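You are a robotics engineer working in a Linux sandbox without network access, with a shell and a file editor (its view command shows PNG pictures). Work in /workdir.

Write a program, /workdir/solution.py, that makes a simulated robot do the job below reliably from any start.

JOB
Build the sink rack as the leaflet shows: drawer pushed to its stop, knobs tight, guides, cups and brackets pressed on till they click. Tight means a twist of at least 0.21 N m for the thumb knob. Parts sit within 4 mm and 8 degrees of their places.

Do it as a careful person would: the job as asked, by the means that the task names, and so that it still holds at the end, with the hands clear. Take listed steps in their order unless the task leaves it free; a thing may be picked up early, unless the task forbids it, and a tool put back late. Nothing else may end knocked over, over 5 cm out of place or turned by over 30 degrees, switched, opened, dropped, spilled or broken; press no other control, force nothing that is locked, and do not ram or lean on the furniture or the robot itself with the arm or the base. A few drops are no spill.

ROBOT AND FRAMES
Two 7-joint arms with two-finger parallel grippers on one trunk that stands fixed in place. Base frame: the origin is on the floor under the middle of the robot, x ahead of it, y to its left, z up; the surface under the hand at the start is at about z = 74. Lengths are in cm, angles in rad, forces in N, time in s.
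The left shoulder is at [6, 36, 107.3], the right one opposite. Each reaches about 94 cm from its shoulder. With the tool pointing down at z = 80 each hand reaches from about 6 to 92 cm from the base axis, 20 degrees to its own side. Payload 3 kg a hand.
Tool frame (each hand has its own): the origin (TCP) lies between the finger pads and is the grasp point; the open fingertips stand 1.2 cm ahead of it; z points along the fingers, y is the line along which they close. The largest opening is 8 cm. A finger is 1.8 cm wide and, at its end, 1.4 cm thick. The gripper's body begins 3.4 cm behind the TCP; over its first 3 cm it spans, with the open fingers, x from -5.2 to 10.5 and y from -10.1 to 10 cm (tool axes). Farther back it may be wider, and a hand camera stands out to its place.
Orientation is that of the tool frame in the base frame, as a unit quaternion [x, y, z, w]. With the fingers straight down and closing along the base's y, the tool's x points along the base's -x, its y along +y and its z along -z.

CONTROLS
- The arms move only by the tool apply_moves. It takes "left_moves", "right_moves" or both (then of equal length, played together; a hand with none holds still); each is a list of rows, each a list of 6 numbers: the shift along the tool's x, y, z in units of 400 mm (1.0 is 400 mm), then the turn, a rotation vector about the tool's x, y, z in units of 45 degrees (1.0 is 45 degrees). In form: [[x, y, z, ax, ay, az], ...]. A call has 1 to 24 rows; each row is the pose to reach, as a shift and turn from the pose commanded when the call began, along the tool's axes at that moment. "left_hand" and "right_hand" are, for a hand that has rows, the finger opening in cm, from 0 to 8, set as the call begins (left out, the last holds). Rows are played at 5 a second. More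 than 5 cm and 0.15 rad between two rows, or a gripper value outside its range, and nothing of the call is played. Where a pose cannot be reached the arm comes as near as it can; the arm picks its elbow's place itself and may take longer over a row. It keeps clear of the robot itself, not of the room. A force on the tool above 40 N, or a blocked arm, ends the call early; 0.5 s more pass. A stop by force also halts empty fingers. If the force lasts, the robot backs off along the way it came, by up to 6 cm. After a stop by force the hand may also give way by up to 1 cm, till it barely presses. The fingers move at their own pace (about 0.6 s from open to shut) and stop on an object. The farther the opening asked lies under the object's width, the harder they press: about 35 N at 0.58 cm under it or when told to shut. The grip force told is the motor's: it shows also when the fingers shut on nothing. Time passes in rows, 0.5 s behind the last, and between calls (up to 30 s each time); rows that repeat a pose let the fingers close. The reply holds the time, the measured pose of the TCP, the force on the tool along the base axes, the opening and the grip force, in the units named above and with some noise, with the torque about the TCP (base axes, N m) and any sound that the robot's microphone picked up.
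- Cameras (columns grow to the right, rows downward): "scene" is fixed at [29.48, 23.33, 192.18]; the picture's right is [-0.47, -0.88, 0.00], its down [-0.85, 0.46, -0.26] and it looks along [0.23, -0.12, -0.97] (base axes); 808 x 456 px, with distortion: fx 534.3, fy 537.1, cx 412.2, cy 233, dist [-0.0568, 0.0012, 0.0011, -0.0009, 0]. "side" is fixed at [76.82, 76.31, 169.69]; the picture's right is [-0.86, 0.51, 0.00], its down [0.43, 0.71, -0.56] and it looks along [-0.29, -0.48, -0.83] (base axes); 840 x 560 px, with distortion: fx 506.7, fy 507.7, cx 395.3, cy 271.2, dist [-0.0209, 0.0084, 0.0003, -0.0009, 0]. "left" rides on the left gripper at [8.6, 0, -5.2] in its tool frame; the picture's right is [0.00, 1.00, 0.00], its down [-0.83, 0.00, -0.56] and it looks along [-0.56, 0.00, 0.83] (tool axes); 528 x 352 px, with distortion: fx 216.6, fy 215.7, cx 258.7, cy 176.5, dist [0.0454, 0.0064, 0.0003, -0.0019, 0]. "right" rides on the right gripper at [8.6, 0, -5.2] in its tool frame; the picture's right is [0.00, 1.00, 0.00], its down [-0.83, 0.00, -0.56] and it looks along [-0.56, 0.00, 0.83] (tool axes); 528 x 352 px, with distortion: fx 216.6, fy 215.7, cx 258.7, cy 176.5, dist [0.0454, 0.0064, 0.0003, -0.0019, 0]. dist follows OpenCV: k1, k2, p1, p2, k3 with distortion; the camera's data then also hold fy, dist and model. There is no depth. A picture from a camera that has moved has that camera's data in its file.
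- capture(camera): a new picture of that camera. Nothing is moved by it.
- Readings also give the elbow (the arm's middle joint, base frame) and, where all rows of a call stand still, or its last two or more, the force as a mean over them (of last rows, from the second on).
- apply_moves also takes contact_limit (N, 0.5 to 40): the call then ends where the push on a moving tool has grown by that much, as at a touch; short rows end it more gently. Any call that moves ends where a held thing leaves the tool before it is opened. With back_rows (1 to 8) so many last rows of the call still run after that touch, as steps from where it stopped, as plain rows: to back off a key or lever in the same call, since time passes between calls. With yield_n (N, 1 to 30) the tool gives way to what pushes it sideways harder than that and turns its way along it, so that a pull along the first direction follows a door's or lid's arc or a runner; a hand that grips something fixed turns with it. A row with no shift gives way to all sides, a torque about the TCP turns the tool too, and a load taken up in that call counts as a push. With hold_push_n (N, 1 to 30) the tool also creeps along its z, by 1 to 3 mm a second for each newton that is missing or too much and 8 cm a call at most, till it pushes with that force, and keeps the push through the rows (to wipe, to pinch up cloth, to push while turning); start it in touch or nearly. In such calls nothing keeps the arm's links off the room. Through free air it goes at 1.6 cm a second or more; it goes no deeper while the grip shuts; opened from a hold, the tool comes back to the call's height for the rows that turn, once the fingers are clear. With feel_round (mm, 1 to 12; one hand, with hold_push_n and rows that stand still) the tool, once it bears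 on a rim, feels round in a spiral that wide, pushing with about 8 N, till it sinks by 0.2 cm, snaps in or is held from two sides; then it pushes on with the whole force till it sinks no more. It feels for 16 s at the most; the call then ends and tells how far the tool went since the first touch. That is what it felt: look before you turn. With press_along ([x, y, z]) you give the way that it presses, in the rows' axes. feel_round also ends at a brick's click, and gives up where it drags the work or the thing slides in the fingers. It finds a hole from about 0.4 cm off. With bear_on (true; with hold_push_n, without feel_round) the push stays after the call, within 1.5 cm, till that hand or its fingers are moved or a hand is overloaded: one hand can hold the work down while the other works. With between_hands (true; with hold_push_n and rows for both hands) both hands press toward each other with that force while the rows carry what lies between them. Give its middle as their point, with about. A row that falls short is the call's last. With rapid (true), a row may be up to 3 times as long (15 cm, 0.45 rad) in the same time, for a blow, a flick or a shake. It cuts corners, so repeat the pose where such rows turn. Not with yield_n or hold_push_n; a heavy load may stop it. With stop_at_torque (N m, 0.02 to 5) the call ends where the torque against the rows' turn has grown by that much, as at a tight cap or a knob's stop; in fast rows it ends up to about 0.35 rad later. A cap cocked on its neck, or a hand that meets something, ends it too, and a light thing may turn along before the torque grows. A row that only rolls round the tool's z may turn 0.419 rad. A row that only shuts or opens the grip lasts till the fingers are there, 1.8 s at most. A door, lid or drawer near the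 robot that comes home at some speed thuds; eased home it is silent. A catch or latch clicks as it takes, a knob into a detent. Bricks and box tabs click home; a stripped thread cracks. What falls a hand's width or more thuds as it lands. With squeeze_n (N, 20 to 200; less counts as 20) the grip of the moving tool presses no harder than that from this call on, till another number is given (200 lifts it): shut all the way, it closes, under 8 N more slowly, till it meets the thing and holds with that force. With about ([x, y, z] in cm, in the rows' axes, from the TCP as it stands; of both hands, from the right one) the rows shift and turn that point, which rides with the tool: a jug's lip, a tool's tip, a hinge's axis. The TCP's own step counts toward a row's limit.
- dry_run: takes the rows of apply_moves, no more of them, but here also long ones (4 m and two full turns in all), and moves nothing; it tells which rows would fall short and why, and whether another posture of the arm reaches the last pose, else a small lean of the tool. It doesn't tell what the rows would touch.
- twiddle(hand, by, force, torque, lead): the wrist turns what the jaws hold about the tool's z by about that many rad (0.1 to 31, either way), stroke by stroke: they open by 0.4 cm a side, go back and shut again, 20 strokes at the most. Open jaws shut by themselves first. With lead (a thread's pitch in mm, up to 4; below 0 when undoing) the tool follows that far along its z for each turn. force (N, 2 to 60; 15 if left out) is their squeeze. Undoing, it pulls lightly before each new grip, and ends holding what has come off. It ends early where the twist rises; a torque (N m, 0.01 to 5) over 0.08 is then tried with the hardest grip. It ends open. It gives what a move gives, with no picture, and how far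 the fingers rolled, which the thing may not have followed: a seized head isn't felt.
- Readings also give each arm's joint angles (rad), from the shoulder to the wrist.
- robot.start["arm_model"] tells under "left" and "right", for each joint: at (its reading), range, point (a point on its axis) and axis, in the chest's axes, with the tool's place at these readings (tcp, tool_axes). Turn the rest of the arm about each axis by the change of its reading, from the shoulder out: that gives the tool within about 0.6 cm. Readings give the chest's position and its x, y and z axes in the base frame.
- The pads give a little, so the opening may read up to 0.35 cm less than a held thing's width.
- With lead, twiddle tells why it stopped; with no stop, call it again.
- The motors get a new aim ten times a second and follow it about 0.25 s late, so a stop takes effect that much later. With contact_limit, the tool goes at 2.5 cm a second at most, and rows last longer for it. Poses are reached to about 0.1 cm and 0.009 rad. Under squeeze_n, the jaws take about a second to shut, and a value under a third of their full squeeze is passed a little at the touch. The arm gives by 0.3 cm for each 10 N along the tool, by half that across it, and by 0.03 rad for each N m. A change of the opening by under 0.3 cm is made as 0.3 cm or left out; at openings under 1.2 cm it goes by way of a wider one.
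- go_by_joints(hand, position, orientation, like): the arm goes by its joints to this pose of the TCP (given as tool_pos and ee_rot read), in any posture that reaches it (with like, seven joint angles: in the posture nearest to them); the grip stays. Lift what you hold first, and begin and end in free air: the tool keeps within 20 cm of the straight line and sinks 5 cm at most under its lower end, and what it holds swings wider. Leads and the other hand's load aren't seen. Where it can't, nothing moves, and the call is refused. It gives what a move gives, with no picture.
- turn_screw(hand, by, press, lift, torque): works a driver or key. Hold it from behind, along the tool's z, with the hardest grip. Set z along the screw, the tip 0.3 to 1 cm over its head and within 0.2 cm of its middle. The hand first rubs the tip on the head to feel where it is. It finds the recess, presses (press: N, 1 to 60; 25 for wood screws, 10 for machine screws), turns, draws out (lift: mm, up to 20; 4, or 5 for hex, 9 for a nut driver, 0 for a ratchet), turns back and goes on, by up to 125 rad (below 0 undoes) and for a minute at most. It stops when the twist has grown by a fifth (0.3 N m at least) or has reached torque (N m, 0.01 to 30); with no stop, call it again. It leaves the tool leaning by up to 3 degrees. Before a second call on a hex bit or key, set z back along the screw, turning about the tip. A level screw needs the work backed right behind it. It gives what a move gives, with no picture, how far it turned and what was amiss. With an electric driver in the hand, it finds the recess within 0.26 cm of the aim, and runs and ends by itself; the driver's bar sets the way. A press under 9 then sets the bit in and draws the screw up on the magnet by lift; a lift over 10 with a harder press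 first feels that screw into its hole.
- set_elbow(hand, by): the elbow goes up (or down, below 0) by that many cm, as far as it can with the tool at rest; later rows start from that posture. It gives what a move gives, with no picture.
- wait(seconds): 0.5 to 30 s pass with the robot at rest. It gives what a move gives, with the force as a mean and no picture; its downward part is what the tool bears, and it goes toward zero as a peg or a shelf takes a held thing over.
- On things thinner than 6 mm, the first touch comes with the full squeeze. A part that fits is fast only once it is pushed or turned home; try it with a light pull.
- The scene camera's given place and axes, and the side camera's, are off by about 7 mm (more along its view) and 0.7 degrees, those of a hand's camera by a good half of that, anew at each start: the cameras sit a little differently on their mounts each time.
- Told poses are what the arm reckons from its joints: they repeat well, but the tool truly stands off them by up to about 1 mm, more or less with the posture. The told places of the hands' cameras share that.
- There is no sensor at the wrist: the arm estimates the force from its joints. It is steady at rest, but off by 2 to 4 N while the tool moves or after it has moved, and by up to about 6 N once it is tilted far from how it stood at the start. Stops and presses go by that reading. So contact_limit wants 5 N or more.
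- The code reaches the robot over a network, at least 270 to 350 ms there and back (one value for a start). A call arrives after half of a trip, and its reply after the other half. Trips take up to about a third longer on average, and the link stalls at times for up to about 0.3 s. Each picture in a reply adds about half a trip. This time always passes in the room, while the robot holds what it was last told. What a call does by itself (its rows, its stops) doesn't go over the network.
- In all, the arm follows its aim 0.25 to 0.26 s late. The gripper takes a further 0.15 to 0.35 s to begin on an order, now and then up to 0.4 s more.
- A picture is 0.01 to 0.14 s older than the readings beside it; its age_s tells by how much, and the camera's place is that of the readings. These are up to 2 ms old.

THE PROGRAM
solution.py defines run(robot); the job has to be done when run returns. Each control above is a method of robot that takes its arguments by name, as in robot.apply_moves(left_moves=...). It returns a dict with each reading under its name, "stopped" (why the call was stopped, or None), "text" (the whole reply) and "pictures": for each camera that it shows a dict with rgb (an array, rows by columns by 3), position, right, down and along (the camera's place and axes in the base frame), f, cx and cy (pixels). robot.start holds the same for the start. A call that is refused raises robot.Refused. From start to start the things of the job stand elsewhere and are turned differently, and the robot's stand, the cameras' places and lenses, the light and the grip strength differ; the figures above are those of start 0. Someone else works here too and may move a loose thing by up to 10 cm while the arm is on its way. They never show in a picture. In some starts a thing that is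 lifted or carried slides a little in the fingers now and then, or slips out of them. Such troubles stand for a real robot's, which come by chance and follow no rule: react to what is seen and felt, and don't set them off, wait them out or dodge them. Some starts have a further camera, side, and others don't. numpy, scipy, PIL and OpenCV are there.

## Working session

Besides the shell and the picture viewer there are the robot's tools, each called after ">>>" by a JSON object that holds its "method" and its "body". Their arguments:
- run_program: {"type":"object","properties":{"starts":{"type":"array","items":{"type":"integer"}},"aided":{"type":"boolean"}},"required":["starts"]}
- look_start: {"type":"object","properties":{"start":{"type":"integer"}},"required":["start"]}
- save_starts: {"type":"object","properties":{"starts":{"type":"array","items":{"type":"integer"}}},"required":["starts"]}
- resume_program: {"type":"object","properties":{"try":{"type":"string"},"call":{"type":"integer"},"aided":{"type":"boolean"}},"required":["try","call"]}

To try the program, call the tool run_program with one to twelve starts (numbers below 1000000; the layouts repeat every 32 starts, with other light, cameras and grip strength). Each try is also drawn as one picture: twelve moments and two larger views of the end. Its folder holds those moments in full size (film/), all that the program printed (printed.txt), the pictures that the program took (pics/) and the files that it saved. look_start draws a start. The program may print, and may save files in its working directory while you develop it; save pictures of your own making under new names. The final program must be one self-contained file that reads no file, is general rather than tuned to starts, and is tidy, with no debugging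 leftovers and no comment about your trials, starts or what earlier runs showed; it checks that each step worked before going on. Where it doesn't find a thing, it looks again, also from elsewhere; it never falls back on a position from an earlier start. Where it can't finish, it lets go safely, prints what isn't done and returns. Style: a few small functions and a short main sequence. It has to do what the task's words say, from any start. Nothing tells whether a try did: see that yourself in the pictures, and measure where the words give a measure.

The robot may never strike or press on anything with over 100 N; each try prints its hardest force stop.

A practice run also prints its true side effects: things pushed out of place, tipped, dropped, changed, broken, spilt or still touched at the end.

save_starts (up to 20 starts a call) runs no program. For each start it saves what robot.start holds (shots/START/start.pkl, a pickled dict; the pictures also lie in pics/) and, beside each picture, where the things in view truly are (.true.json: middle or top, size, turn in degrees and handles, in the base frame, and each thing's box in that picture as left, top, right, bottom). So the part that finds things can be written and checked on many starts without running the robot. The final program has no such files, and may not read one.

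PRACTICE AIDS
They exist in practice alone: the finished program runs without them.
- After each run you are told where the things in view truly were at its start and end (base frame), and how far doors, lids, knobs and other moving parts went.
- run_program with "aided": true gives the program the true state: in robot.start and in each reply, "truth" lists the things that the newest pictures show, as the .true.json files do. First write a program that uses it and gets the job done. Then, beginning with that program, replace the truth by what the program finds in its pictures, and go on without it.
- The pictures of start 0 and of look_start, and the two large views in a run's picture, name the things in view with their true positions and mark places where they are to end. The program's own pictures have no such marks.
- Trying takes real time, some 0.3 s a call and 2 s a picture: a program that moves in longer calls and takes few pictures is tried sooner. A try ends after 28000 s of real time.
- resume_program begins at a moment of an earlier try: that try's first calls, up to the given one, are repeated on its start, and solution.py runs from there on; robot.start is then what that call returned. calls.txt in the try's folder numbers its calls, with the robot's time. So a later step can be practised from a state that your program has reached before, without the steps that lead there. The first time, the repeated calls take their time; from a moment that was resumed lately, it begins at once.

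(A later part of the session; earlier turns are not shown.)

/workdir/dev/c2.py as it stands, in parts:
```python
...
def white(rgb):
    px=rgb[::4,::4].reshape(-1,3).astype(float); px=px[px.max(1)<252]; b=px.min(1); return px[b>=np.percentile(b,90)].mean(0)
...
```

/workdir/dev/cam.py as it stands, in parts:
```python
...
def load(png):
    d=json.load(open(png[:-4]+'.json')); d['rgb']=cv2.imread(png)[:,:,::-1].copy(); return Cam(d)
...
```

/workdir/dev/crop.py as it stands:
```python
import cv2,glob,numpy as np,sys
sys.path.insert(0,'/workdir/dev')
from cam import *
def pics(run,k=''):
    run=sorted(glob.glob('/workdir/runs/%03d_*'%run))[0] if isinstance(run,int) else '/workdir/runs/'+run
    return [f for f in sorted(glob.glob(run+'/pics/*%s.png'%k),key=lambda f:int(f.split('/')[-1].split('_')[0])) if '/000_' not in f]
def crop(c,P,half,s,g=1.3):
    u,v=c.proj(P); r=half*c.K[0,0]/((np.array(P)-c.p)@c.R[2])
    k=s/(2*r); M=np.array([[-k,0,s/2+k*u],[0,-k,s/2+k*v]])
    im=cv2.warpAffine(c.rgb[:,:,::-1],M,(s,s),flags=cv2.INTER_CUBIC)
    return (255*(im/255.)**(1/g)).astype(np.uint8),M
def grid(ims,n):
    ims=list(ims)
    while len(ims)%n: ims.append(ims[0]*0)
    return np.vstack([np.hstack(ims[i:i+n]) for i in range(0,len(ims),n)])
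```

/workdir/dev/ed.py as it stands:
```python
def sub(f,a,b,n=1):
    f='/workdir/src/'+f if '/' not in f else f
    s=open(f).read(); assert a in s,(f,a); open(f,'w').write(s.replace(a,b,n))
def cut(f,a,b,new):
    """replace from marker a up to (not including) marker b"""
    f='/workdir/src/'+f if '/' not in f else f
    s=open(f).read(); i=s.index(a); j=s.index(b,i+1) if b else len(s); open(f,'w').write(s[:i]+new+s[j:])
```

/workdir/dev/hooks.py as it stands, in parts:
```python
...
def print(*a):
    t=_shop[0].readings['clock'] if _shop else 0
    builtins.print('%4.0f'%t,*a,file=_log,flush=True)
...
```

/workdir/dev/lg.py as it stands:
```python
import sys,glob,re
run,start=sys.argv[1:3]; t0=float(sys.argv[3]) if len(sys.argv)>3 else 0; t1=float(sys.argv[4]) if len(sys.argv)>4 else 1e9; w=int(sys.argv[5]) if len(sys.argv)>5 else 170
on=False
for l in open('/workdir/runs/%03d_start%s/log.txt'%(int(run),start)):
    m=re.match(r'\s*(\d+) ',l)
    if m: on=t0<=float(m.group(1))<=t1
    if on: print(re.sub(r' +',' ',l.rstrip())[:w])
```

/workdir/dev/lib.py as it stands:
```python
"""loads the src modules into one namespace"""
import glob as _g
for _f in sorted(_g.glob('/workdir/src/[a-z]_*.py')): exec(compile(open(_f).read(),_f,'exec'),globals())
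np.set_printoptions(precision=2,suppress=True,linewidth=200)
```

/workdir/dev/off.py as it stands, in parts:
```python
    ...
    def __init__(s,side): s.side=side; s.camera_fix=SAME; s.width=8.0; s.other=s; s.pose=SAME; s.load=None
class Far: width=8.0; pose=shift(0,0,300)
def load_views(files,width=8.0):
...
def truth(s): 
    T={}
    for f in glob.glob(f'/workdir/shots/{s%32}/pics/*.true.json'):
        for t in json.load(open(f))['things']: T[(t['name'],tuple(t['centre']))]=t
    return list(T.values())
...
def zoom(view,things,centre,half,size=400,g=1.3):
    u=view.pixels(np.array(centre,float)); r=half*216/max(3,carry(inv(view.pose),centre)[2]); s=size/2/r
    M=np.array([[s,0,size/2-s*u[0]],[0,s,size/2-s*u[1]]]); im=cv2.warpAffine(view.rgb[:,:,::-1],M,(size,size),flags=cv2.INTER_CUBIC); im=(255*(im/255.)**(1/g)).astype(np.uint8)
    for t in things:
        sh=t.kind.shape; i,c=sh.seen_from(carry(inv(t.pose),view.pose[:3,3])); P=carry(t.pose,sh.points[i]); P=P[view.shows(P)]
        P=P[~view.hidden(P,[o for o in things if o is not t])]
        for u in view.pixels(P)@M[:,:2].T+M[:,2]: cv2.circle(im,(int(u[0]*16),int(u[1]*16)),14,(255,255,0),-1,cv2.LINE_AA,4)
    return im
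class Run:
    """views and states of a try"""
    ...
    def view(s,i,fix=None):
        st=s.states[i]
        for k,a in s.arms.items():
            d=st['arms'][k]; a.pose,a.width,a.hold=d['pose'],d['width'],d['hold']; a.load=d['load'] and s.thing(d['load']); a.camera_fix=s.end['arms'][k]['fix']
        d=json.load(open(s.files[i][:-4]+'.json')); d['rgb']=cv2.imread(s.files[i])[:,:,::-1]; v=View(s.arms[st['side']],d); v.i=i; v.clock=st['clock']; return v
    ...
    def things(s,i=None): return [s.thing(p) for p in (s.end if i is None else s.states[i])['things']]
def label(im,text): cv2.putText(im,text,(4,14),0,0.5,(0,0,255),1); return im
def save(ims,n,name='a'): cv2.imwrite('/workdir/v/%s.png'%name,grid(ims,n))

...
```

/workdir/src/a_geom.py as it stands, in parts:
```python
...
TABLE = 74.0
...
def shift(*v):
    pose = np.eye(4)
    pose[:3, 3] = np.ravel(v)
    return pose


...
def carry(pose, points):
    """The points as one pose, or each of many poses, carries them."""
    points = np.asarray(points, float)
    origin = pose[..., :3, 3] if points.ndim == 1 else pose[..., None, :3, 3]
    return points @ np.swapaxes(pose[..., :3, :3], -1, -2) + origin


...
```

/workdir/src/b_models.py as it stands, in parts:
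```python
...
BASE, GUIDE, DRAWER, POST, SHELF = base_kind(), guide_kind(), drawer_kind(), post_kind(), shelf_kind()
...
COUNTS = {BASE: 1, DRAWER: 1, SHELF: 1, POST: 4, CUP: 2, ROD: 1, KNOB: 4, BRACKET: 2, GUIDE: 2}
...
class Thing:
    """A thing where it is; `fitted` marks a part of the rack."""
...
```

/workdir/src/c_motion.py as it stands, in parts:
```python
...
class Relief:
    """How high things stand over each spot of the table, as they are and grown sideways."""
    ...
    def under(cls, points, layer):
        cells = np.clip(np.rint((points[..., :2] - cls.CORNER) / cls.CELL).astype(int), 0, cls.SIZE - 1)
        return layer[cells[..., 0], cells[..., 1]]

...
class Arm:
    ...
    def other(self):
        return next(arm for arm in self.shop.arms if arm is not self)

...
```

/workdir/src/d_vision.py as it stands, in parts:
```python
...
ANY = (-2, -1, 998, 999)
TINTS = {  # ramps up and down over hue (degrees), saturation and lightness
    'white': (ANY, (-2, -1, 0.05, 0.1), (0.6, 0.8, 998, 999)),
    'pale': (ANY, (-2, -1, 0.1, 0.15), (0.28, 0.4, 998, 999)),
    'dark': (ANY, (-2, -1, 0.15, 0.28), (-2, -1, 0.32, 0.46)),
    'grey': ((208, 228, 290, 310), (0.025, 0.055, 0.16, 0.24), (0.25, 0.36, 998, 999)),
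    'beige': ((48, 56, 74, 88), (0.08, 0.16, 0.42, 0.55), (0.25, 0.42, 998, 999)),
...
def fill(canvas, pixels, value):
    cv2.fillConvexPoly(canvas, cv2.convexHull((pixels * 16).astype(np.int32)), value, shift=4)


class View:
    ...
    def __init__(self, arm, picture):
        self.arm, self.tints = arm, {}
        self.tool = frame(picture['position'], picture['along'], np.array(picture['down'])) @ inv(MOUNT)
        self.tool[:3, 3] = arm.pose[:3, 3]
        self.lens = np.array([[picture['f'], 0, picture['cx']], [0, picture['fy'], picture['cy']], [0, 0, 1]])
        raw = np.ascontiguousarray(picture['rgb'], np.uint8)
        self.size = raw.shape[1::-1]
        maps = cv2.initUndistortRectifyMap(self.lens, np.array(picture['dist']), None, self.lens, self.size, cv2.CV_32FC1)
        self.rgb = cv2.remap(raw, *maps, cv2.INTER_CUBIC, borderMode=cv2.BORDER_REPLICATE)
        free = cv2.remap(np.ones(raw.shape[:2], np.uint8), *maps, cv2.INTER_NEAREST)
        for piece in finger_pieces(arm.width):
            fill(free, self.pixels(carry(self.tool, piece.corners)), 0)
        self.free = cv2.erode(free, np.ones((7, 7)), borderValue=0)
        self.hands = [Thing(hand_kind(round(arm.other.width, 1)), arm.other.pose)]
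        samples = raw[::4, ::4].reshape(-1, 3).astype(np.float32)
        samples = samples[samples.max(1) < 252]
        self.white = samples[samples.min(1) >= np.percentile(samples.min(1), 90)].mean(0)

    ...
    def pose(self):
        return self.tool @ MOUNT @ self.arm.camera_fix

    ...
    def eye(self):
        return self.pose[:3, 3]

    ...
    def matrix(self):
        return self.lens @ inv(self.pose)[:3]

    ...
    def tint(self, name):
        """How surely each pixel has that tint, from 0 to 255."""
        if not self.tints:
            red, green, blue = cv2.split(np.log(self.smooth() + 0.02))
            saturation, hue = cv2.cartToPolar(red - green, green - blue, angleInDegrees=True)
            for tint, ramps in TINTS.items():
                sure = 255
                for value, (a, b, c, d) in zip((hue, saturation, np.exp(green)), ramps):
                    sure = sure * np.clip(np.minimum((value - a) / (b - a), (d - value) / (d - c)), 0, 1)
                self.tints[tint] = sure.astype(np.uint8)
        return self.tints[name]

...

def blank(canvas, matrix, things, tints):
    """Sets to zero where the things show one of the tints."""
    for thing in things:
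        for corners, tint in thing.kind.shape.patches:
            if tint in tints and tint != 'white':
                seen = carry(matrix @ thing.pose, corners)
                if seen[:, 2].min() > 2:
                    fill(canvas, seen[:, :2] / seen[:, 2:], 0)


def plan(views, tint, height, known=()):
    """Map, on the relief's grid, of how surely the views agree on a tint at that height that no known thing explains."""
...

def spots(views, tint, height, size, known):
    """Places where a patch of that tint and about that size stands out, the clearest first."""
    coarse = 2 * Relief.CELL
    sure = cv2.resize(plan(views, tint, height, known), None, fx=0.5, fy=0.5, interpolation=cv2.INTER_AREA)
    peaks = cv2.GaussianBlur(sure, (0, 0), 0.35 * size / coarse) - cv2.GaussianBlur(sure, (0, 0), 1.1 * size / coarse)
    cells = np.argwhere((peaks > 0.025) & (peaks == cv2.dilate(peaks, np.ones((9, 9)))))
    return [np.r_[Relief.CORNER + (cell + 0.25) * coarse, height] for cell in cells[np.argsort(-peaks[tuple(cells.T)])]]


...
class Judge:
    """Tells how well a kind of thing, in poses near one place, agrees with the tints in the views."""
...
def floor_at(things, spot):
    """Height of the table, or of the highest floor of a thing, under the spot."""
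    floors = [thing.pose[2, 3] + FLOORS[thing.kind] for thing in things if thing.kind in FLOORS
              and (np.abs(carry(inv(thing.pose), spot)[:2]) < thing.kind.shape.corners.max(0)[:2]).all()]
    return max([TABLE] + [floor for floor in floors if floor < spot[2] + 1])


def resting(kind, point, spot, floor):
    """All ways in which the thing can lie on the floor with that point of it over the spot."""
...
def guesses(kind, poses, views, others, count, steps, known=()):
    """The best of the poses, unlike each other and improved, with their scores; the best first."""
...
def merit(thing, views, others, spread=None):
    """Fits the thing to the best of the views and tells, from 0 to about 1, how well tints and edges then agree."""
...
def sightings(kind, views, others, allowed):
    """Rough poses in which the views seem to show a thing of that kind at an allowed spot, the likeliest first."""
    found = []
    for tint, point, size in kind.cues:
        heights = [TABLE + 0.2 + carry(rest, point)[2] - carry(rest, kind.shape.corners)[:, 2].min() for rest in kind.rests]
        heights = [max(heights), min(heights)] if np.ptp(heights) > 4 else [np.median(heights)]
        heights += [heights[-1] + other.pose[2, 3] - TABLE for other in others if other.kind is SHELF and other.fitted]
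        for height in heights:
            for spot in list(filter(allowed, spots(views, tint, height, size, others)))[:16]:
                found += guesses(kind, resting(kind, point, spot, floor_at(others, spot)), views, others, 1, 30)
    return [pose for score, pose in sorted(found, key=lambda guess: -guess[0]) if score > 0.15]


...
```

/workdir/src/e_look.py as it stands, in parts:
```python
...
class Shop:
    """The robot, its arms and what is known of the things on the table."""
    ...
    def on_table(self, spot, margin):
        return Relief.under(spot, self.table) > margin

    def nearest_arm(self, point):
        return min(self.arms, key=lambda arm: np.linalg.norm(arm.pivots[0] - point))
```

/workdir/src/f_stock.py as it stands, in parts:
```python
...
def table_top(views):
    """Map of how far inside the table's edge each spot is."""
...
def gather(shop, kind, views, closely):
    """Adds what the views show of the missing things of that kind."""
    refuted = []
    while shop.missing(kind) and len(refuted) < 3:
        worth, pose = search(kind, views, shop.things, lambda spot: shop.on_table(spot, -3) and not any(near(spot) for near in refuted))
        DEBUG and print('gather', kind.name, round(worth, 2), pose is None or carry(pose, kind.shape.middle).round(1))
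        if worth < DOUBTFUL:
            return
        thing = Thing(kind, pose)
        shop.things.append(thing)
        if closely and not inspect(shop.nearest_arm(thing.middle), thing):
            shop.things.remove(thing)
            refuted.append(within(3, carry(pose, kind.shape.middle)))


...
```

```bash
cd /workdir/dev; cat > cmp.py <<'E'
"""compares the map of cp_0 with the truth"""
from off import *
import sys
def cmp(run,s):
    d=pickle.load(open('/workdir/runs/%03d_start%d/cp_0.pkl'%(run,s),'rb')); T=[Thing(globals()[p[0]],p[1]) for p in d['things']]; out=[]
    for x in truth(s):
        n=x['name'].split()[-1]; e=min([np.linalg.norm(t.middle-x['centre']) for t in T if t.kind.name==n]+[99]) if n!='drawer' else 0
        if e>0.45 and n in [k.name for k in COUNTS]: out.append('%s %s %.1f'%(n,x['centre'],e))
    print(run,s,round(d['clock']),{k.name:COUNTS[k]-sum(t.kind is k for t in T) for k in COUNTS if COUNTS[k]!=sum(t.kind is k for t in T)},out)
if __name__=='__main__':
  for f in sorted(glob.glob('/workdir/runs/%03d_start*/cp_0.pkl'%int(sys.argv[1])),key=lambda f:int(f.split('start')[1].split('/')[0])): cmp(int(sys.argv[1]),int(f.split('start')[1].split('/')[0]))
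E
python cmp.py 17; python cmp.py 15; cd ..; for s in 7 19 20 22 14 9; do echo "== $s"; python dev/lg.py 17 $s | grep "guide\|rod"; done
```

```text
17 4 265 {'guide': 1} ['guide [75.7, -29.4, 74.5] 23.4']
17 6 308 {} []
17 7 355 {'guide': 1} ['guide [48.4, -44.4, 74.5] 40.0', 'guide [56.2, -42.1, 74.5] 34.4']
17 9 275 {'rod': 1, 'guide': 1} ['rod [76.1, -42.2, 74.7] 99.0', 'guide [57.7, -43.2, 74.5] 24.3']
17 12 463 {'guide': 1} ['guide [45.8, -42.0, 74.9] 12.3']
17 14 321 {} []
17 15 265 {'guide': 1} ['guide [67.2, -41.2, 74.5] 16.5']
17 18 638 {'cup': 2, 'knob': 1, 'bracket': 1, 'guide': 1} ['post [45.3, 36.2, 81.4] 5.4', 'post [45.3, 29.8, 81.4] 1.0', 'rod [32.0, -30.3, 74.7] 0.9', 'guide [68.8, -36.9, 74.5] 30.1', 'guide [69.3, -6.9, 74.5] 0.6', 'knob [30.9, 32.2, 75.4] 5.7', 'cup [40.5, -8.8, 76.4] 99.0', 'bracket [46.0, -25.8, 75.2] 0.5']
17 19 282 {'guide': 2} ['guide [66.9, -38.5, 74.5] 99.0', 'guide [62.7, -26.4, 74.9] 99.0']
17 20 334 {'guide': 1} ['guide [82.5, -34.3, 74.5] 32.9']
17 22 324 {'guide': 1} ['guide [61.5, -37.2, 74.5] 44.5']
17 23 271 {} ['rod [74.3, -47.3, 75.2] 0.5']
15 1 390 {'knob': 3} ['post [45.3, 36.2, 81.4] 1.5', 'post [45.3, 29.8, 81.4] 0.5', 'post [45.3, 23.4, 81.4] 1.2', 'shelf [57.3, 33.0, 76.0] 0.6', 'knob [31.5, 30.9, 75.4] 14.6', 'knob [41.6, 55.9, 75.4] 14.7', 'knob [42.3, 41.9, 75.8] 1.1', 'knob [36.4, 4.2, 75.4] 37.4']
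15 3 304 {} ['shelf [63.9, 38.9, 76.0] 0.5', 'bracket [67.5, -44.4, 74.8] 7.3']
15 5 275 {} ['shelf [74.9, 26.1, 76.0] 0.7']
15 8 285 {} []
15 11 291 {} []
15 17 292 {} ['guide [82.8, -23.2, 74.9] 0.8']
== 7
 128 gather rod 0.84 [ 65.9 -40.1 74.7]
 128 gather guide 0.48 [109.5 68.9 74.5]
 128 gather guide 0.57 [72. -9.7 75.8]
 187 inspect rod [ 65.9 -40.1 74.7] 2 0.92 [1. 0.]
 251 inspect guide [109.5 68.9 74.5] 0 0 True
 251 inspect guide [109.5 68.9 74.5] 0 0 True
 261 inspect guide [72. -9.7 75.8] 2 0.44 [ 2.6 17.2]
 279 inspect guide [ 69.5 -10.4 75.9] 2 0.5 [ 1.6 176.4]
 296 inspect guide [ 70.2 -10.3 75.8] 3 0.46 [ 1.9 173.2]
 296 gather guide 0.48 [109.7 69.3 74.5]
 296 inspect guide [109.7 69.3 74.5] 0 0 True
 296 inspect guide [109.7 69.3 74.5] 0 0 True
 296 gather guide 0.56 [72. -9.8 75.6]
 318 inspect guide [72. -9.8 75.6] 2 0.5 [2.4 9. ]
 332 inspect guide [ 69.8 -10.3 76.4] 2 0.5 [ 2.2 173.5]
 346 inspect guide [ 68.6 -10.4 75.7] 3 0.62 [ 0.8 176.2]
 346 gather guide 0.28 [93.8 26.6 75.7]
== 19
 123 gather rod 0.86 [ 56.2 -16.8 75.5]
 123 gather guide 0.48 [112.6 72.1 75.4]
 123 gather guide 0.42 [69. -4.7 75.8]
 196 inspect rod [ 56.2 -16.8 75.5] 2 0.86 [0. 0.8]
 246 inspect guide [112.6 72.1 75.4] 0 0 True
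 246 inspect guide [112.6 72.1 75.4] 0 0 True
 256 inspect guide [69. -4.7 75.8] 2 0.41 [ 3.8 164.9]
 268 inspect guide [69. -4.7 75.8] 2 0.4 [ 3.2 179.5]
 268 gather guide 0.46 [112.7 72.3 75.1]
 268 inspect guide [112.7 72.3 75.1] 0 0 True
 268 inspect guide [112.7 72.3 75.1] 0 0 True
 268 gather guide 0.4 [69. -4.6 75. ]
== 20
 138 gather rod 0.9 [ 48.4 -18.8 75.4]
 138 gather guide 0.46 [112.9 72.7 75.3]
 138 gather guide 0.45 [71.4 -4.7 75.8]
 227 inspect rod [ 48.4 -18.8 75.4] 2 0.88 [0.1 1.7]
 293 inspect guide [112.9 72.7 75.3] 0 0 True
 293 inspect guide [112.9 72.7 75.3] 0 0 True
 305 inspect guide [71.4 -4.7 75.8] 2 1.14 [ 14.6 131.5]
 313 inspect guide [ 59.1 -11.1 74.8] 2 1.17 [0.2 5.3]
 324 inspect guide [ 59.3 -11.1 74.9] 3 1.02 [0.1 0.3]
 324 gather guide 0.45 [112.9 72.6 75.3]
 324 inspect guide [112.9 72.6 75.3] 0 0 True
 324 inspect guide [112.9 72.6 75.3] 0 0 True
 324 gather guide 0.41 [72.7 -5.2 75.4]
== 22
 130 gather rod 0.93 [42.6 -5. 74.7]
 130 gather guide 0.49 [108.1 72.3 75.4]
 130 gather guide 0.39 [72.1 -5.3 75.3]
 191 inspect rod [42.6 -5. 74.7] 2 0.91 [0.1 0.1]
 251 inspect guide [108.1 72.3 75.4] 0 0 True
 251 inspect guide [108.1 72.3 75.4] 0 0 True
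 251 gather guide 0.53 [71.9 -5.3 75.3]
 266 inspect guide [71.9 -5.3 75.3] 2 1.18 [ 11.1 100.7]
 280 inspect guide [76.6 4.7 74.5] 2 1.05 [ 1.9 180. ]
 296 inspect guide [77.3 4.7 74.5] 3 0.94 [ 2. 180.]
 296 gather guide 0.47 [71.9 -5.5 74.9]
 307 inspect guide [71.9 -5.5 74.9] 2 0.52 [5.7 7.4]
 317 inspect guide [66.2 -5.2 75.1] 2 0.42 [ 1.3 10.5]
 317 gather guide 0.39 [ 38.6 -30. 74.5]
== 14
 122 gather rod 0.98 [ 74.1 -13.3 74.7]
 122 gather guide 1.12 [ 41.5 -36.1 74.5]
 122 gather guide 0.48 [63.9 -4.8 75.8]
 185 inspect rod [ 74.1 -13.3 74.7] 2 0.96 [0.2 0. ]
 244 inspect guide [ 41.5 -36.1 74.5] 2 0.94 [0.1 0. ]
 256 inspect guide [63.9 -4.8 75.8] 2 0.45 [ 2.5 78.9]
 267 inspect guide [62.3 -5.7 75.1] 2 0.46 [ 1.3 178. ]
 285 inspect guide [63.3 -5.4 75.8] 3 0.44 [ 0.8 177.6]
 285 gather guide 0.46 [62.9 -4.5 75.3]
 300 inspect guide [62.9 -4.5 75.3] 2 0.55 [ 13.8 118.9]
 307 inspect guide [ 70.5 -15.6 75.9] 2 1.12 [13.2 88.7]
 319 inspect guide [ 75.4 -28. 74.5] 3 0.99 [0. 0.3]
== 9
 132 gather rod 0.4 [ 78.5 -44. 74.7]
 132 gather guide 1.0 [ 58.8 -18.9 74.7]
 132 gather guide 0.36 [77.8 -9.8 75.3]
 190 gather rod 0.35 [ 80.2 -45.2 74.7]
 246 inspect guide [ 58.8 -18.9 74.7] 2 0.96 [ 0.2 12.1]
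 246 gather guide 0.47 [ 70.9 -10.3 75. ]
 258 inspect guide [ 70.9 -10.3 75. ] 2 0.39 [ 13. 158.]
 266 inspect guide [ 70.9 -10.3 75. ] 2 0.42 [ 14.4 101.3]
 266 gather guide 0.37 [112.7 66.8 75.4]
```

```bash
cd /workdir/dev; cat > t13.py <<'E'
from off import *
import sys
def top(views,h=TABLE):
    cells = np.array([[0, Relief.CELL, Relief.CORNER[0]], [Relief.CELL, 0, Relief.CORNER[1]], [0, 0, h], [0, 0, 1]]); tot=0; n=1e-3
    for v in views:
        w=lambda l:cv2.warpPerspective(l,v.matrix@cells,Relief.SIZE[::-1],flags=cv2.WARP_INVERSE_MAP|1).astype(np.float32)
        f=w(v.free); tot=tot+w(v.rgb[:,:,::-1].copy())*f[...,None]; n=n+f
    return (tot/n[...,None]).astype(np.uint8)
if __name__=='__main__':
  ims=[]
  for s in map(int,sys.argv[2:]):
    r=Run(int(sys.argv[1]),s); V=[r.view(i) for i in range(22)]; T=[t for t in r.things() if t.kind is not GUIDE]
    im=top(V[:12]); tb=table_top(V[:12]); im[np.abs(tb)<0.3]=(0,0,255)
    pl=(plan(V,'dark',TABLE+1,T)*255).astype(np.uint8); pl=cv2.cvtColor(pl,cv2.COLOR_GRAY2BGR)
    sp=[p for p in spots(V,'dark',TABLE+1.2,3.5,T) if Relief.under(p,tb)>-3]
    for k,p in enumerate(sp[:40]):
        c=((p[:2]-Relief.CORNER)/0.2)[::-1].astype(int); cv2.putText(pl,str(k),tuple(c),0,0.45,(0,0,255) if k<16 else (0,255,0),1)
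    ims+=[im,pl]
  save(ims,2)
E
python t13.py 17 19 7
```

```text
(no output)
```

View /workdir/v/a.png

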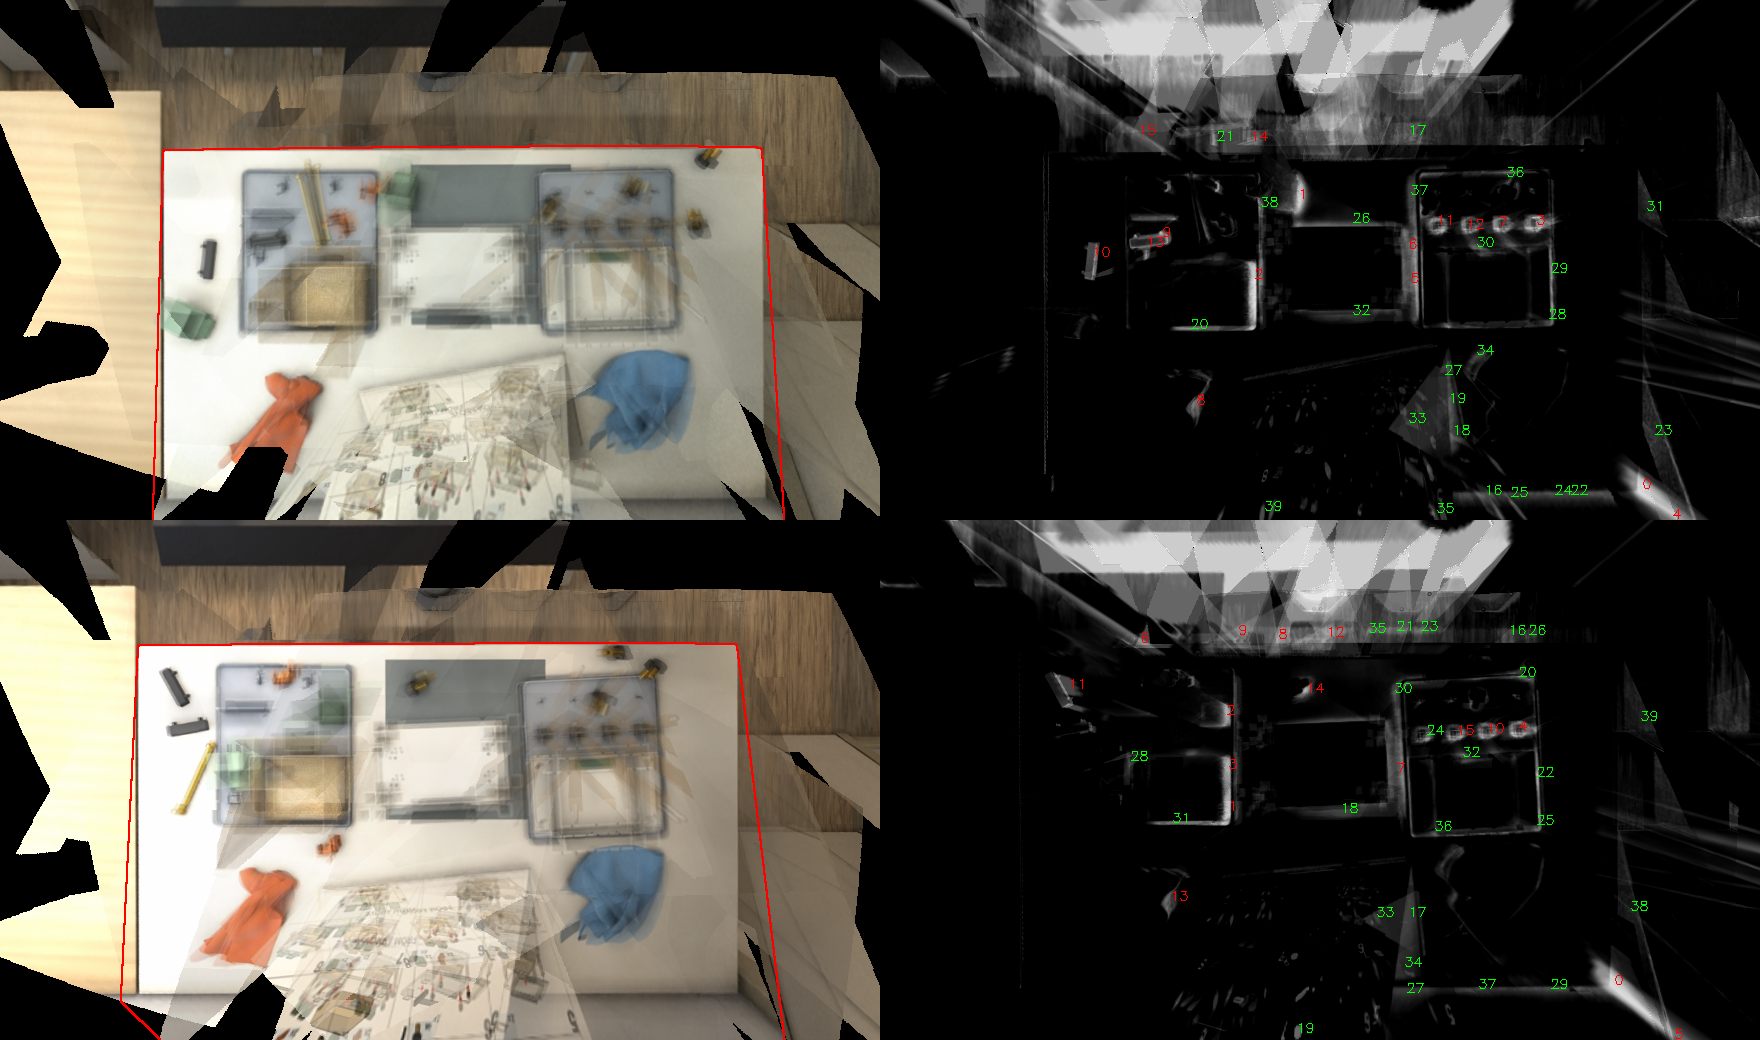

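```bash
cd /workdir/dev; python - <<'E'
from ed import *
cut('d_vision.py',"def blank(","def spots(",'''def blank(canvas, matrix, things, tints, over=np.inf):
    """Sets to zero where the things show one of the tints, or stand higher than `over`."""
    for thing in things:
        for corners, tint in thing.kind.shape.patches:
            if tint in tints and tint != 'white' or (corners @ thing.pose[2, :3]).max() + thing.pose[2, 3] > over:
                seen = carry(matrix @ thing.pose, corners)
                if seen[:, 2].min() > 2:
                    fill(canvas, seen[:, :2] / seen[:, 2:], 0)


def plan(views, tint, height, known=()):
    """Map, on the relief's grid, of how surely the views agree on a tint at that height that no known thing explains."""
    cells = np.array([[0, Relief.CELL, Relief.CORNER[0]], [Relief.CELL, 0, Relief.CORNER[1]], [0, 0, height], [0, 0, 1]])
    total, count = np.zeros(Relief.SIZE, np.float32), np.full(Relief.SIZE, 0.5, np.float32)
    for view in views:
        shown, new = view.free.copy(), np.ones_like(view.free)
        blank(shown, view.matrix, known, [], height + 3)
        blank(new, view.matrix, [*known, *view.hands], [tint])
        layers = shown, view.tint(tint) * shown * cv2.erode(new, np.ones((5, 5)))
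        free, sure = (cv2.warpPerspective(layer, view.matrix @ cells, Relief.SIZE[::-1], flags=cv2.WARP_INVERSE_MAP | 1)
                      for layer in layers)
        total += sure
        count += free
    return total / count / 255


''')
sub('d_vision.py',"""    return [pose for score, pose in sorted(found, key=lambda guess: -guess[0]) if score > 0.15]
""","""    things = [Thing(kind, pose) for score, pose in sorted(found, key=lambda guess: -guess[0])[:10] if score > 0.15]
    return [thing.pose for thing in sorted(things, key=lambda thing: -merit(thing, views, others))]
""")
sub('d_vision.py',"[:16]:","[:20]:")
sub('f_stock.py',"lambda spot: shop.on_table(spot, -3) and","lambda spot: shop.at_hand(spot) and")
sub('e_look.py',"""    def nearest_arm(""","""    def at_hand(self, spot):
        return self.on_table(spot, -1.5) and np.linalg.norm(self.nearest_arm(spot).pivots[0] - spot) < 100

    def nearest_arm(""")
E
cat > t14.py <<'E'
"""gathers one kind on the saved survey views, with the rest of the map known"""
from off import *
import sys,lib
g=vars(lib)
class R: start=pickle.load(open('/workdir/shots/0/start.pkl','rb'))
def go(run,s,kind):
    r=Run(run,s); V=[r.view(i) for i in range(22)]; d=pickle.load(open(r.dir+'/cp_0.pkl','rb'))
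    shop=Shop(R); shop.things=[r.thing(p) for p in d['things'] if globals()[p[0]] is not kind]; shop.table=d['table'].astype(np.float32); shop.known=True; out=[]
    def se(kind,*a,**k):
        t=time.process_time(); w,p=_search(kind,*a,**k); m=carry(p,kind.shape.middle) if w else np.zeros(3)
        e=min(np.linalg.norm(m-x['centre']) for x in truth(s) if x['name'].split()[-1]==kind.name)
        out.append('%.2f err %.1f%s (%.0fs)'%(w,e,m.round() if e>1 else '',time.process_time()-t)); return w,p
    g['search']=se; gather(shop,kind,V,False); print(run,s,kind.name,'; '.join(out),flush=True)
_search=search
if __name__=='__main__':
    for a in sys.argv[2:]: go(*map(int,a.split(':')),globals()[sys.argv[1]])
E
(python t14.py GUIDE 17:4 17:6 17:7 17:9 17:12 17:14 15:1 15:3 15:5 > /tmp/a.txt 2>&1 &  python t14.py GUIDE 17:15 17:18 17:19 17:20 17:22 17:23 15:8 15:11 15:17 > /tmp/b.txt 2>&1; wait); cat /tmp/a.txt /tmp/b.txt
```

```text
17 4 guide 1.04 err 0.1 (9s); 0.39 err 75.6[50. 42. 76.] (8s)
17 6 guide 0.93 err 0.2 (7s); 0.83 err 0.1 (8s)
17 7 guide 0.46 err 28.1[ 76. -22.  76.] (9s); 0.48 err 34.1[ 75. -14.  76.] (10s)
17 9 guide 0.77 err 0.2 (10s); 0.60 err 22.1[ 81. -20.  76.] (10s)
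17 12 guide 1.00 err 0.1 (12s); 0.42 err 25.3[ 57. -19.  76.] (11s)
17 14 guide 1.21 err 0.2 (8s); 0.45 err 28.8[34. -8. 75.] (11s)
15 1 guide 0.83 err 0.2 (10s); 0.37 err 48.4[46. 19. 75.] (11s)
15 3 guide 1.00 err 0.3 (8s); 1.03 err 0.3 (8s)
15 5 guide 1.02 err 0.2 (11s); 0.93 err 0.2 (9s)
17 15 guide 1.06 err 0.0 (8s); 1.02 err 0.0 (7s)
17 18 guide 0.71 err 0.4 (11s); 0.57 err 1.0[ 70. -37.  74.] (12s)
17 19 guide 0.64 err 20.8[ 81. -16.  76.] (10s); 0.81 err 0.1 (10s)
17 20 guide 0.56 err 17.3[ 81. -17.  76.] (11s); 0.45 err 21.5[81. -9. 76.] (11s)
17 22 guide 1.00 err 0.1 (8s); 0.93 err 0.1 (7s)
17 23 guide 0.94 err 0.9 (9s); 0.44 err 14.1[ 81. -26.  76.] (9s)
15 8 guide 0.76 err 0.1 (11s); 0.70 err 0.7 (11s)
15 11 guide 0.94 err 0.7 (10s); 0.54 err 15.9[ 76. -23.  76.] (12s)
15 17 guide 0.89 err 0.2 (9s); 0.92 err 0.1 (9s)
```

```bash
cd /workdir/dev; cat > t15.py <<'E'
from off import *
import sys
ims=[]
for a in sys.argv[1:]:
    run,s=map(int,a.split(':')); r=Run(run,s); V=[r.view(i) for i in range(22)]; d=pickle.load(open(r.dir+'/cp_0.pkl','rb'))
    T=[r.thing(p) for p in d['things'] if p[0]!='GUIDE']; sp=spots(V,'dark',TABLE+1.2,3.5,T)
    for x in truth(s):
        if 'guide' in x['name']:
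            c=np.array(x['centre']); rank=[k for k,p in enumerate(sp) if np.linalg.norm((p-c)[:2])<2.5]
            gs=guesses(GUIDE,resting(GUIDE,GUIDE.shape.middle,c,floor_at(T,c)),V,T,1,30)
            th=Thing(GUIDE,gs[0][1]) if gs else Thing(GUIDE,shift(c)); m=merit(th,V,T); J=Judge(GUIDE,c,V,T)
            print(a,c,'rank',rank,'score %.2f merit %.2f'%(gs[0][0] if gs else 0,m),[v.i for v in J.views],[v.white.round() for v in J.views[:1]])
            for v in J.views[:2]:
                ims.append(label(zoom(v,[],c,7,200,1),a)); rgb=v.rgb; v.rgb=np.dstack([v.tint('dark')]*3); ims.append(zoom(v,[],c,7,200,1)); v.rgb=rgb
save(ims,8)
E
python t15.py 17:4 17:7 17:9 17:12 17:19 17:20 15:1
```

```text
17:4 [ 75.7 -29.4  74.5] rank [34] score 0.12 merit 0.25 [11, 8, 18, 1] [array([244., 236., 223.], dtype=float32)]
17:4 [ 53.5 -36.9  74.5] rank [1] score 0.66 merit 1.04 [10, 9, 11, 18] [array([232., 229., 221.], dtype=float32)]
17:7 [ 48.4 -44.4  74.5] rank [19] score 0.29 merit 0.75 [10, 9, 18] [array([223., 226., 222.], dtype=float32)]
17:7 [ 56.2 -42.1  74.5] rank [] score 0.14 merit 0.37 [10, 9, 18] [array([223., 226., 222.], dtype=float32)]
17:9 [ 58.7 -18.9  74.9] rank [4] score 0.55 merit 1.06 [9, 10, 11, 6] [array([235., 221., 210.], dtype=float32)]
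17:9 [ 57.7 -43.2  74.5] rank [12] score 0.44 merit 0.77 [10, 9, 18, 8] [array([235., 221., 211.], dtype=float32)]
17:12 [ 44.7 -54.2  74.5] rank [] score 0.80 merit 1.05 [10, 9, 11, 16] [array([223., 214., 198.], dtype=float32)]
17:12 [ 45.8 -42.   74.9] rank [] score 0.60 merit 0.78 [10, 9, 18, 16] [array([223., 214., 198.], dtype=float32)]
17:19 [ 66.9 -38.5  74.5] rank [15] score 0.21 merit 0.87 [10, 11, 9, 8] [array([232., 233., 224.], dtype=float32)]
17:19 [ 62.7 -26.4  74.9] rank [18] score 0.21 merit 0.69 [10, 9, 11, 8] [array([232., 233., 224.], dtype=float32)]
17:20 [ 82.5 -34.3  74.5] rank [43] score 0.12 merit 0.66 [11, 8, 7, 18] [array([243., 235., 216.], dtype=float32)]
17:20 [ 59.2 -11.1  74.9] rank [5] score 0.27 merit 0.72 [9, 18, 10, 6] [array([221., 219., 209.], dtype=float32)]
15:1 [ 70.  -32.7  74.5] rank [22] score 0.40 merit 0.77 [11, 8, 18, 16] [array([233., 224., 212.], dtype=float32)]
15:1 [ 70.9 -23.   74.5] rank [24, 25] score 0.47 merit 0.82 [11, 16, 18, 8] [array([233., 224., 212.], dtype=float32)]
```

View /workdir/v/a.png

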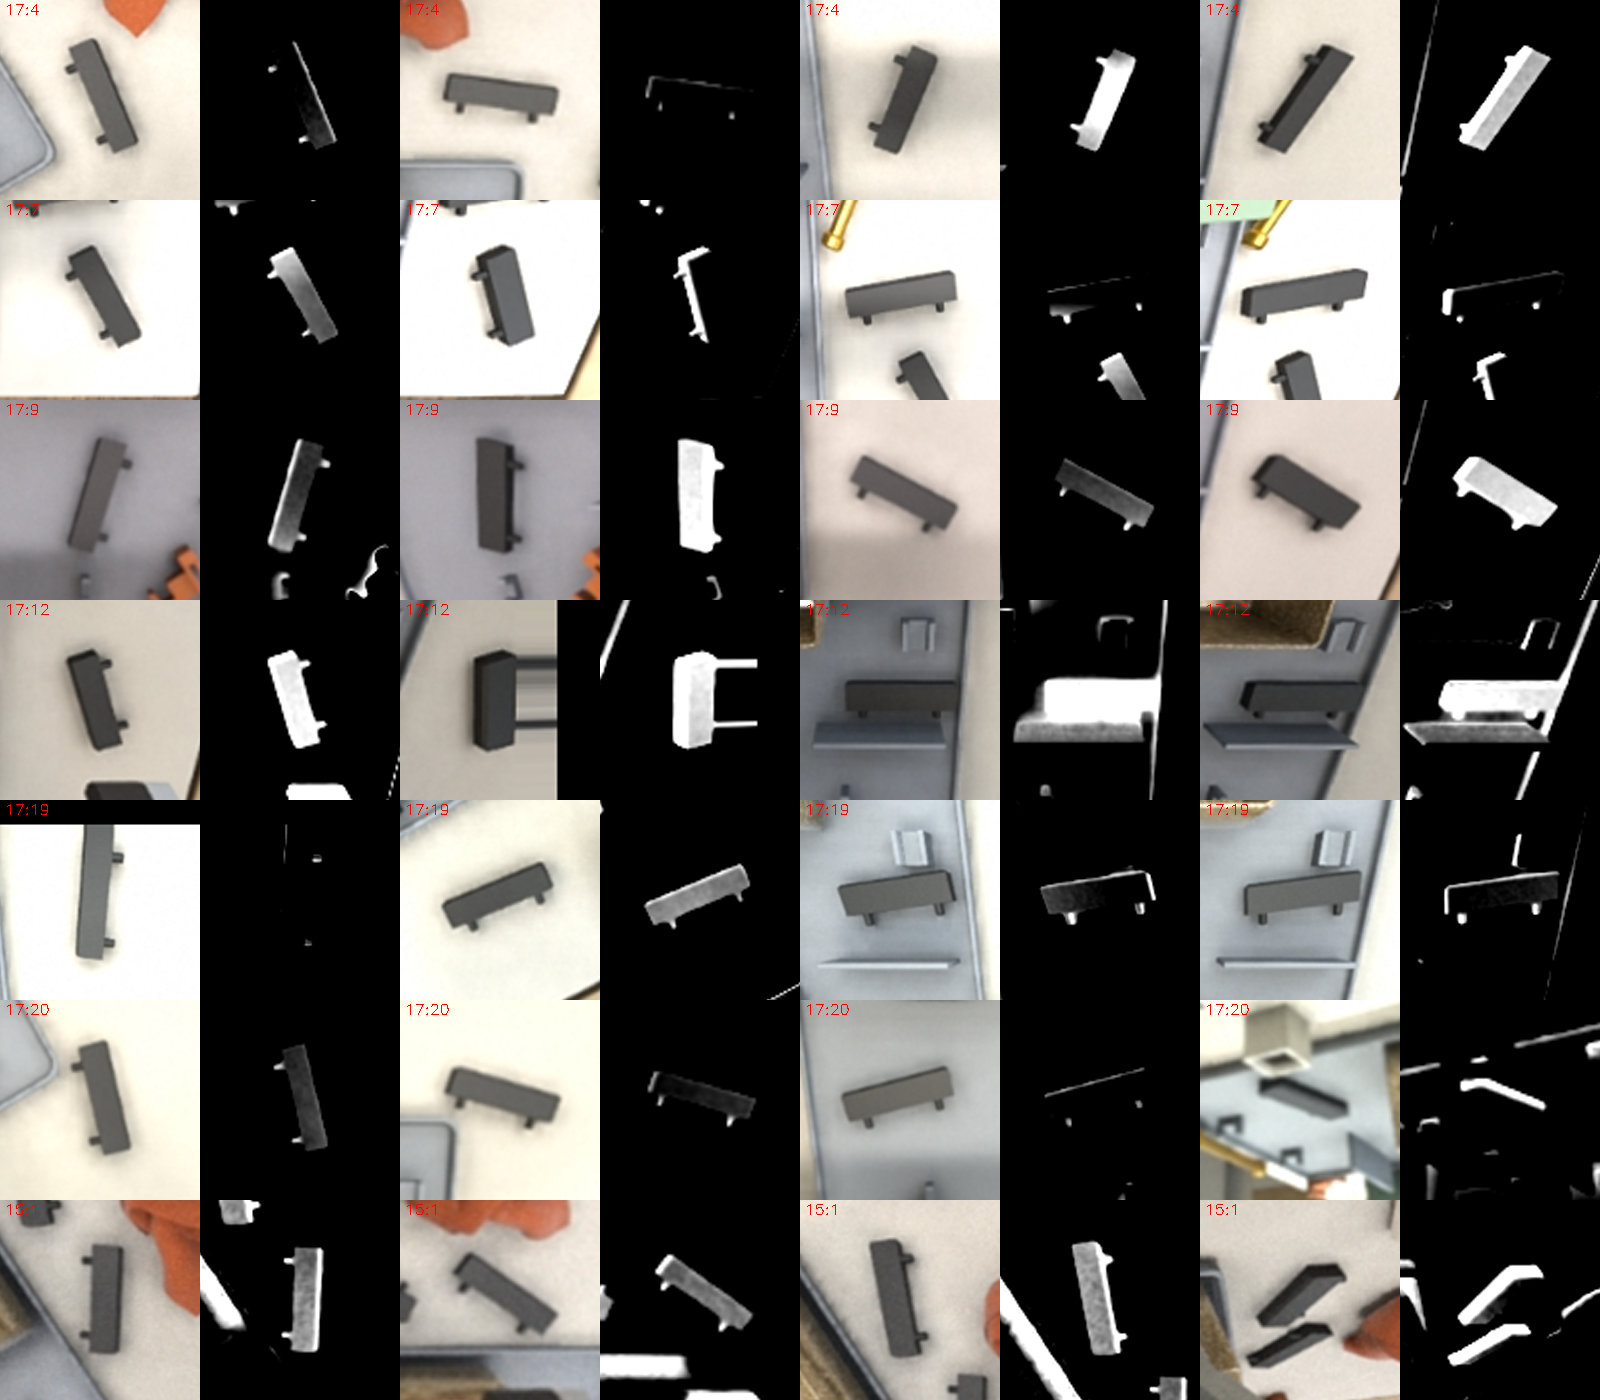

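```bash
cd /workdir/dev; python - <<'E'
from ed import *
sub('d_vision.py',"'dark': (ANY, (-2, -1, 0.15, 0.28), (-2, -1, 0.32, 0.46)),","'dark': (ANY, (-2, -1, 0.15, 0.28), (-2, -1, 0.53, 0.7)),")
sub('d_vision.py',"TINTS = {  # ramps up and down over hue (degrees), saturation and lightness","TINTS = {  # ramps up and down over hue (degrees), saturation and lightness; 'dark' goes by the surroundings")
sub('d_vision.py',"""            for tint, ramps in TINTS.items():
                sure = 255
                for value, (a, b, c, d) in zip((hue, saturation, np.exp(green)), ramps):
""","""            surroundings = cv2.morphologyEx(green, cv2.MORPH_CLOSE, np.ones((self.blot, self.blot)))
            for tint, ramps in TINTS.items():
                sure, lightness = 255, np.exp(green - 0.65 * surroundings * (tint == 'dark'))
                for value, (a, b, c, d) in zip((hue, saturation, lightness), ramps):
""")
sub('d_vision.py',"""        samples = raw[::4, ::4]""","""        self.blot = 71 if arm.load or arm.other.load else int(1100 / (self.eye[2] - TABLE)) | 1
        samples = raw[::4, ::4]""")
sub('../dev/off.py',"class Far: width=8.0;","class Far: load=None; width=8.0;") if 0 else None
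E
sed -i 's/class Far: width=8.0;/class Far: load=None; width=8.0;/' off.py
python t15.py 17:4 17:7 17:9 17:12 17:19 17:20 15:1 | cut -c1-80;  (python t14.py GUIDE 17:4 17:6 17:7 17:9 17:12 17:14 15:1 15:3 15:5 > /tmp/a.txt 2>&1 &  python t14.py GUIDE 17:15 17:18 17:19 17:20 17:22 17:23 15:8 15:11 15:17 > /tmp/b.txt 2>&1; wait); cat /tmp/a.txt /tmp/b.txt
```

```text
17:4 [ 75.7 -29.4  74.5] rank [1] score 0.85 merit 1.20 [11, 8, 18, 1] [array([2
17:4 [ 53.5 -36.9  74.5] rank [0] score 0.84 merit 1.22 [10, 9, 11, 18] [array([
17:7 [ 48.4 -44.4  74.5] rank [5] score 0.85 merit 1.23 [10, 9, 18] [array([223.
17:7 [ 56.2 -42.1  74.5] rank [6] score 0.85 merit 1.29 [10, 9, 18] [array([223.
17:9 [ 58.7 -18.9  74.9] rank [0] score 0.88 merit 1.15 [9, 10, 11, 6] [array([2
17:9 [ 57.7 -43.2  74.5] rank [2] score 0.86 merit 1.05 [10, 9, 18, 8] [array([2
17:12 [ 44.7 -54.2  74.5] rank [] score 0.89 merit 1.16 [10, 9, 11, 16] [array([
17:12 [ 45.8 -42.   74.9] rank [] score 0.50 merit 0.74 [10, 9, 18, 16] [array([
17:19 [ 66.9 -38.5  74.5] rank [0] score 0.87 merit 1.37 [10, 11, 9, 8] [array([
17:19 [ 62.7 -26.4  74.9] rank [2] score 0.68 merit 1.26 [10, 9, 11, 8] [array([
17:20 [ 82.5 -34.3  74.5] rank [3, 4] score 0.86 merit 1.35 [11, 8, 7, 18] [arra
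17:20 [ 59.2 -11.1  74.9] rank [0] score 0.82 merit 1.23 [9, 18, 10, 6] [array([
15:1 [ 70.  -32.7  74.5] rank [3] score 0.85 merit 1.04 [11, 8, 18, 16] [array([
15:1 [ 70.9 -23.   74.5] rank [1] score 0.76 merit 1.10 [11, 16, 18, 8] [array([
17 4 guide 1.21 err 0.1 (8s); 1.19 err 0.1 (10s)
17 6 guide 1.25 err 0.1 (8s); 1.09 err 0.2 (7s)
17 7 guide 1.32 err 0.1 (7s); 1.23 err 0.1 (9s)
17 9 guide 1.12 err 0.2 (8s); 0.99 err 0.2 (12s)
17 12 guide 1.18 err 0.1 (9s); 0.45 err 65.8[65. 21. 75.] (11s)
17 14 guide 1.25 err 0.2 (9s); 1.17 err 0.1 (11s)
15 1 guide 1.11 err 0.2 (11s); 1.03 err 0.2 (11s)
15 3 guide 1.07 err 0.3 (9s); 0.53 err 14.1[ 49. -31.  76.] (14s)
15 5 guide 1.06 err 0.2 (11s); 0.88 err 0.2 (10s)
17 15 guide 1.37 err 0.0 (9s); 1.16 err 0.0 (11s)
17 18 guide 0.80 err 0.4 (11s); 0.68 err 1.3[ 70. -36.  75.] (7s)
17 19 guide 1.32 err 0.1 (9s); 1.27 err 0.1 (8s)
17 20 guide 1.23 err 0.1 (9s); 1.32 err 0.1 (9s)
17 22 guide 1.27 err 0.1 (9s); 0.61 err 10.9[71. -5. 76.] (10s)
17 23 guide 1.12 err 0.9 (11s); 1.19 err 0.0 (11s)
15 8 guide 0.99 err 0.1 (10s); 0.76 err 0.3 (14s)
15 11 guide 0.90 err 0.7 (11s); 1.24 err 0.1 (9s)
15 17 guide 1.19 err 0.1 (10s); 0.87 err 0.4 (11s)
```

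```bash
cd /workdir/dev; sed -i 's/for s in map(int,sys.argv\[2:\]):/for a in sys.argv[1:]:/; s/r=Run(int(sys.argv\[1\]),s); V=\[r.view(i) for i in range(22)\]; T=\[t for t in r.things() if t.kind is not GUIDE\]/r=Run(*map(int,a.split(":"))); V=[r.view(i) for i in range(22)]; T=[r.thing(p) for p in pickle.load(open(r.dir+"\/cp_0.pkl","rb"))["things"] if p[0]!="GUIDE"]/; s/ims+=\[im,pl\]/ims+=[im[40:440],pl[40:440]]/' t13.py; python t13.py 17:12 15:3 17:22
```

```text
(no output)
```

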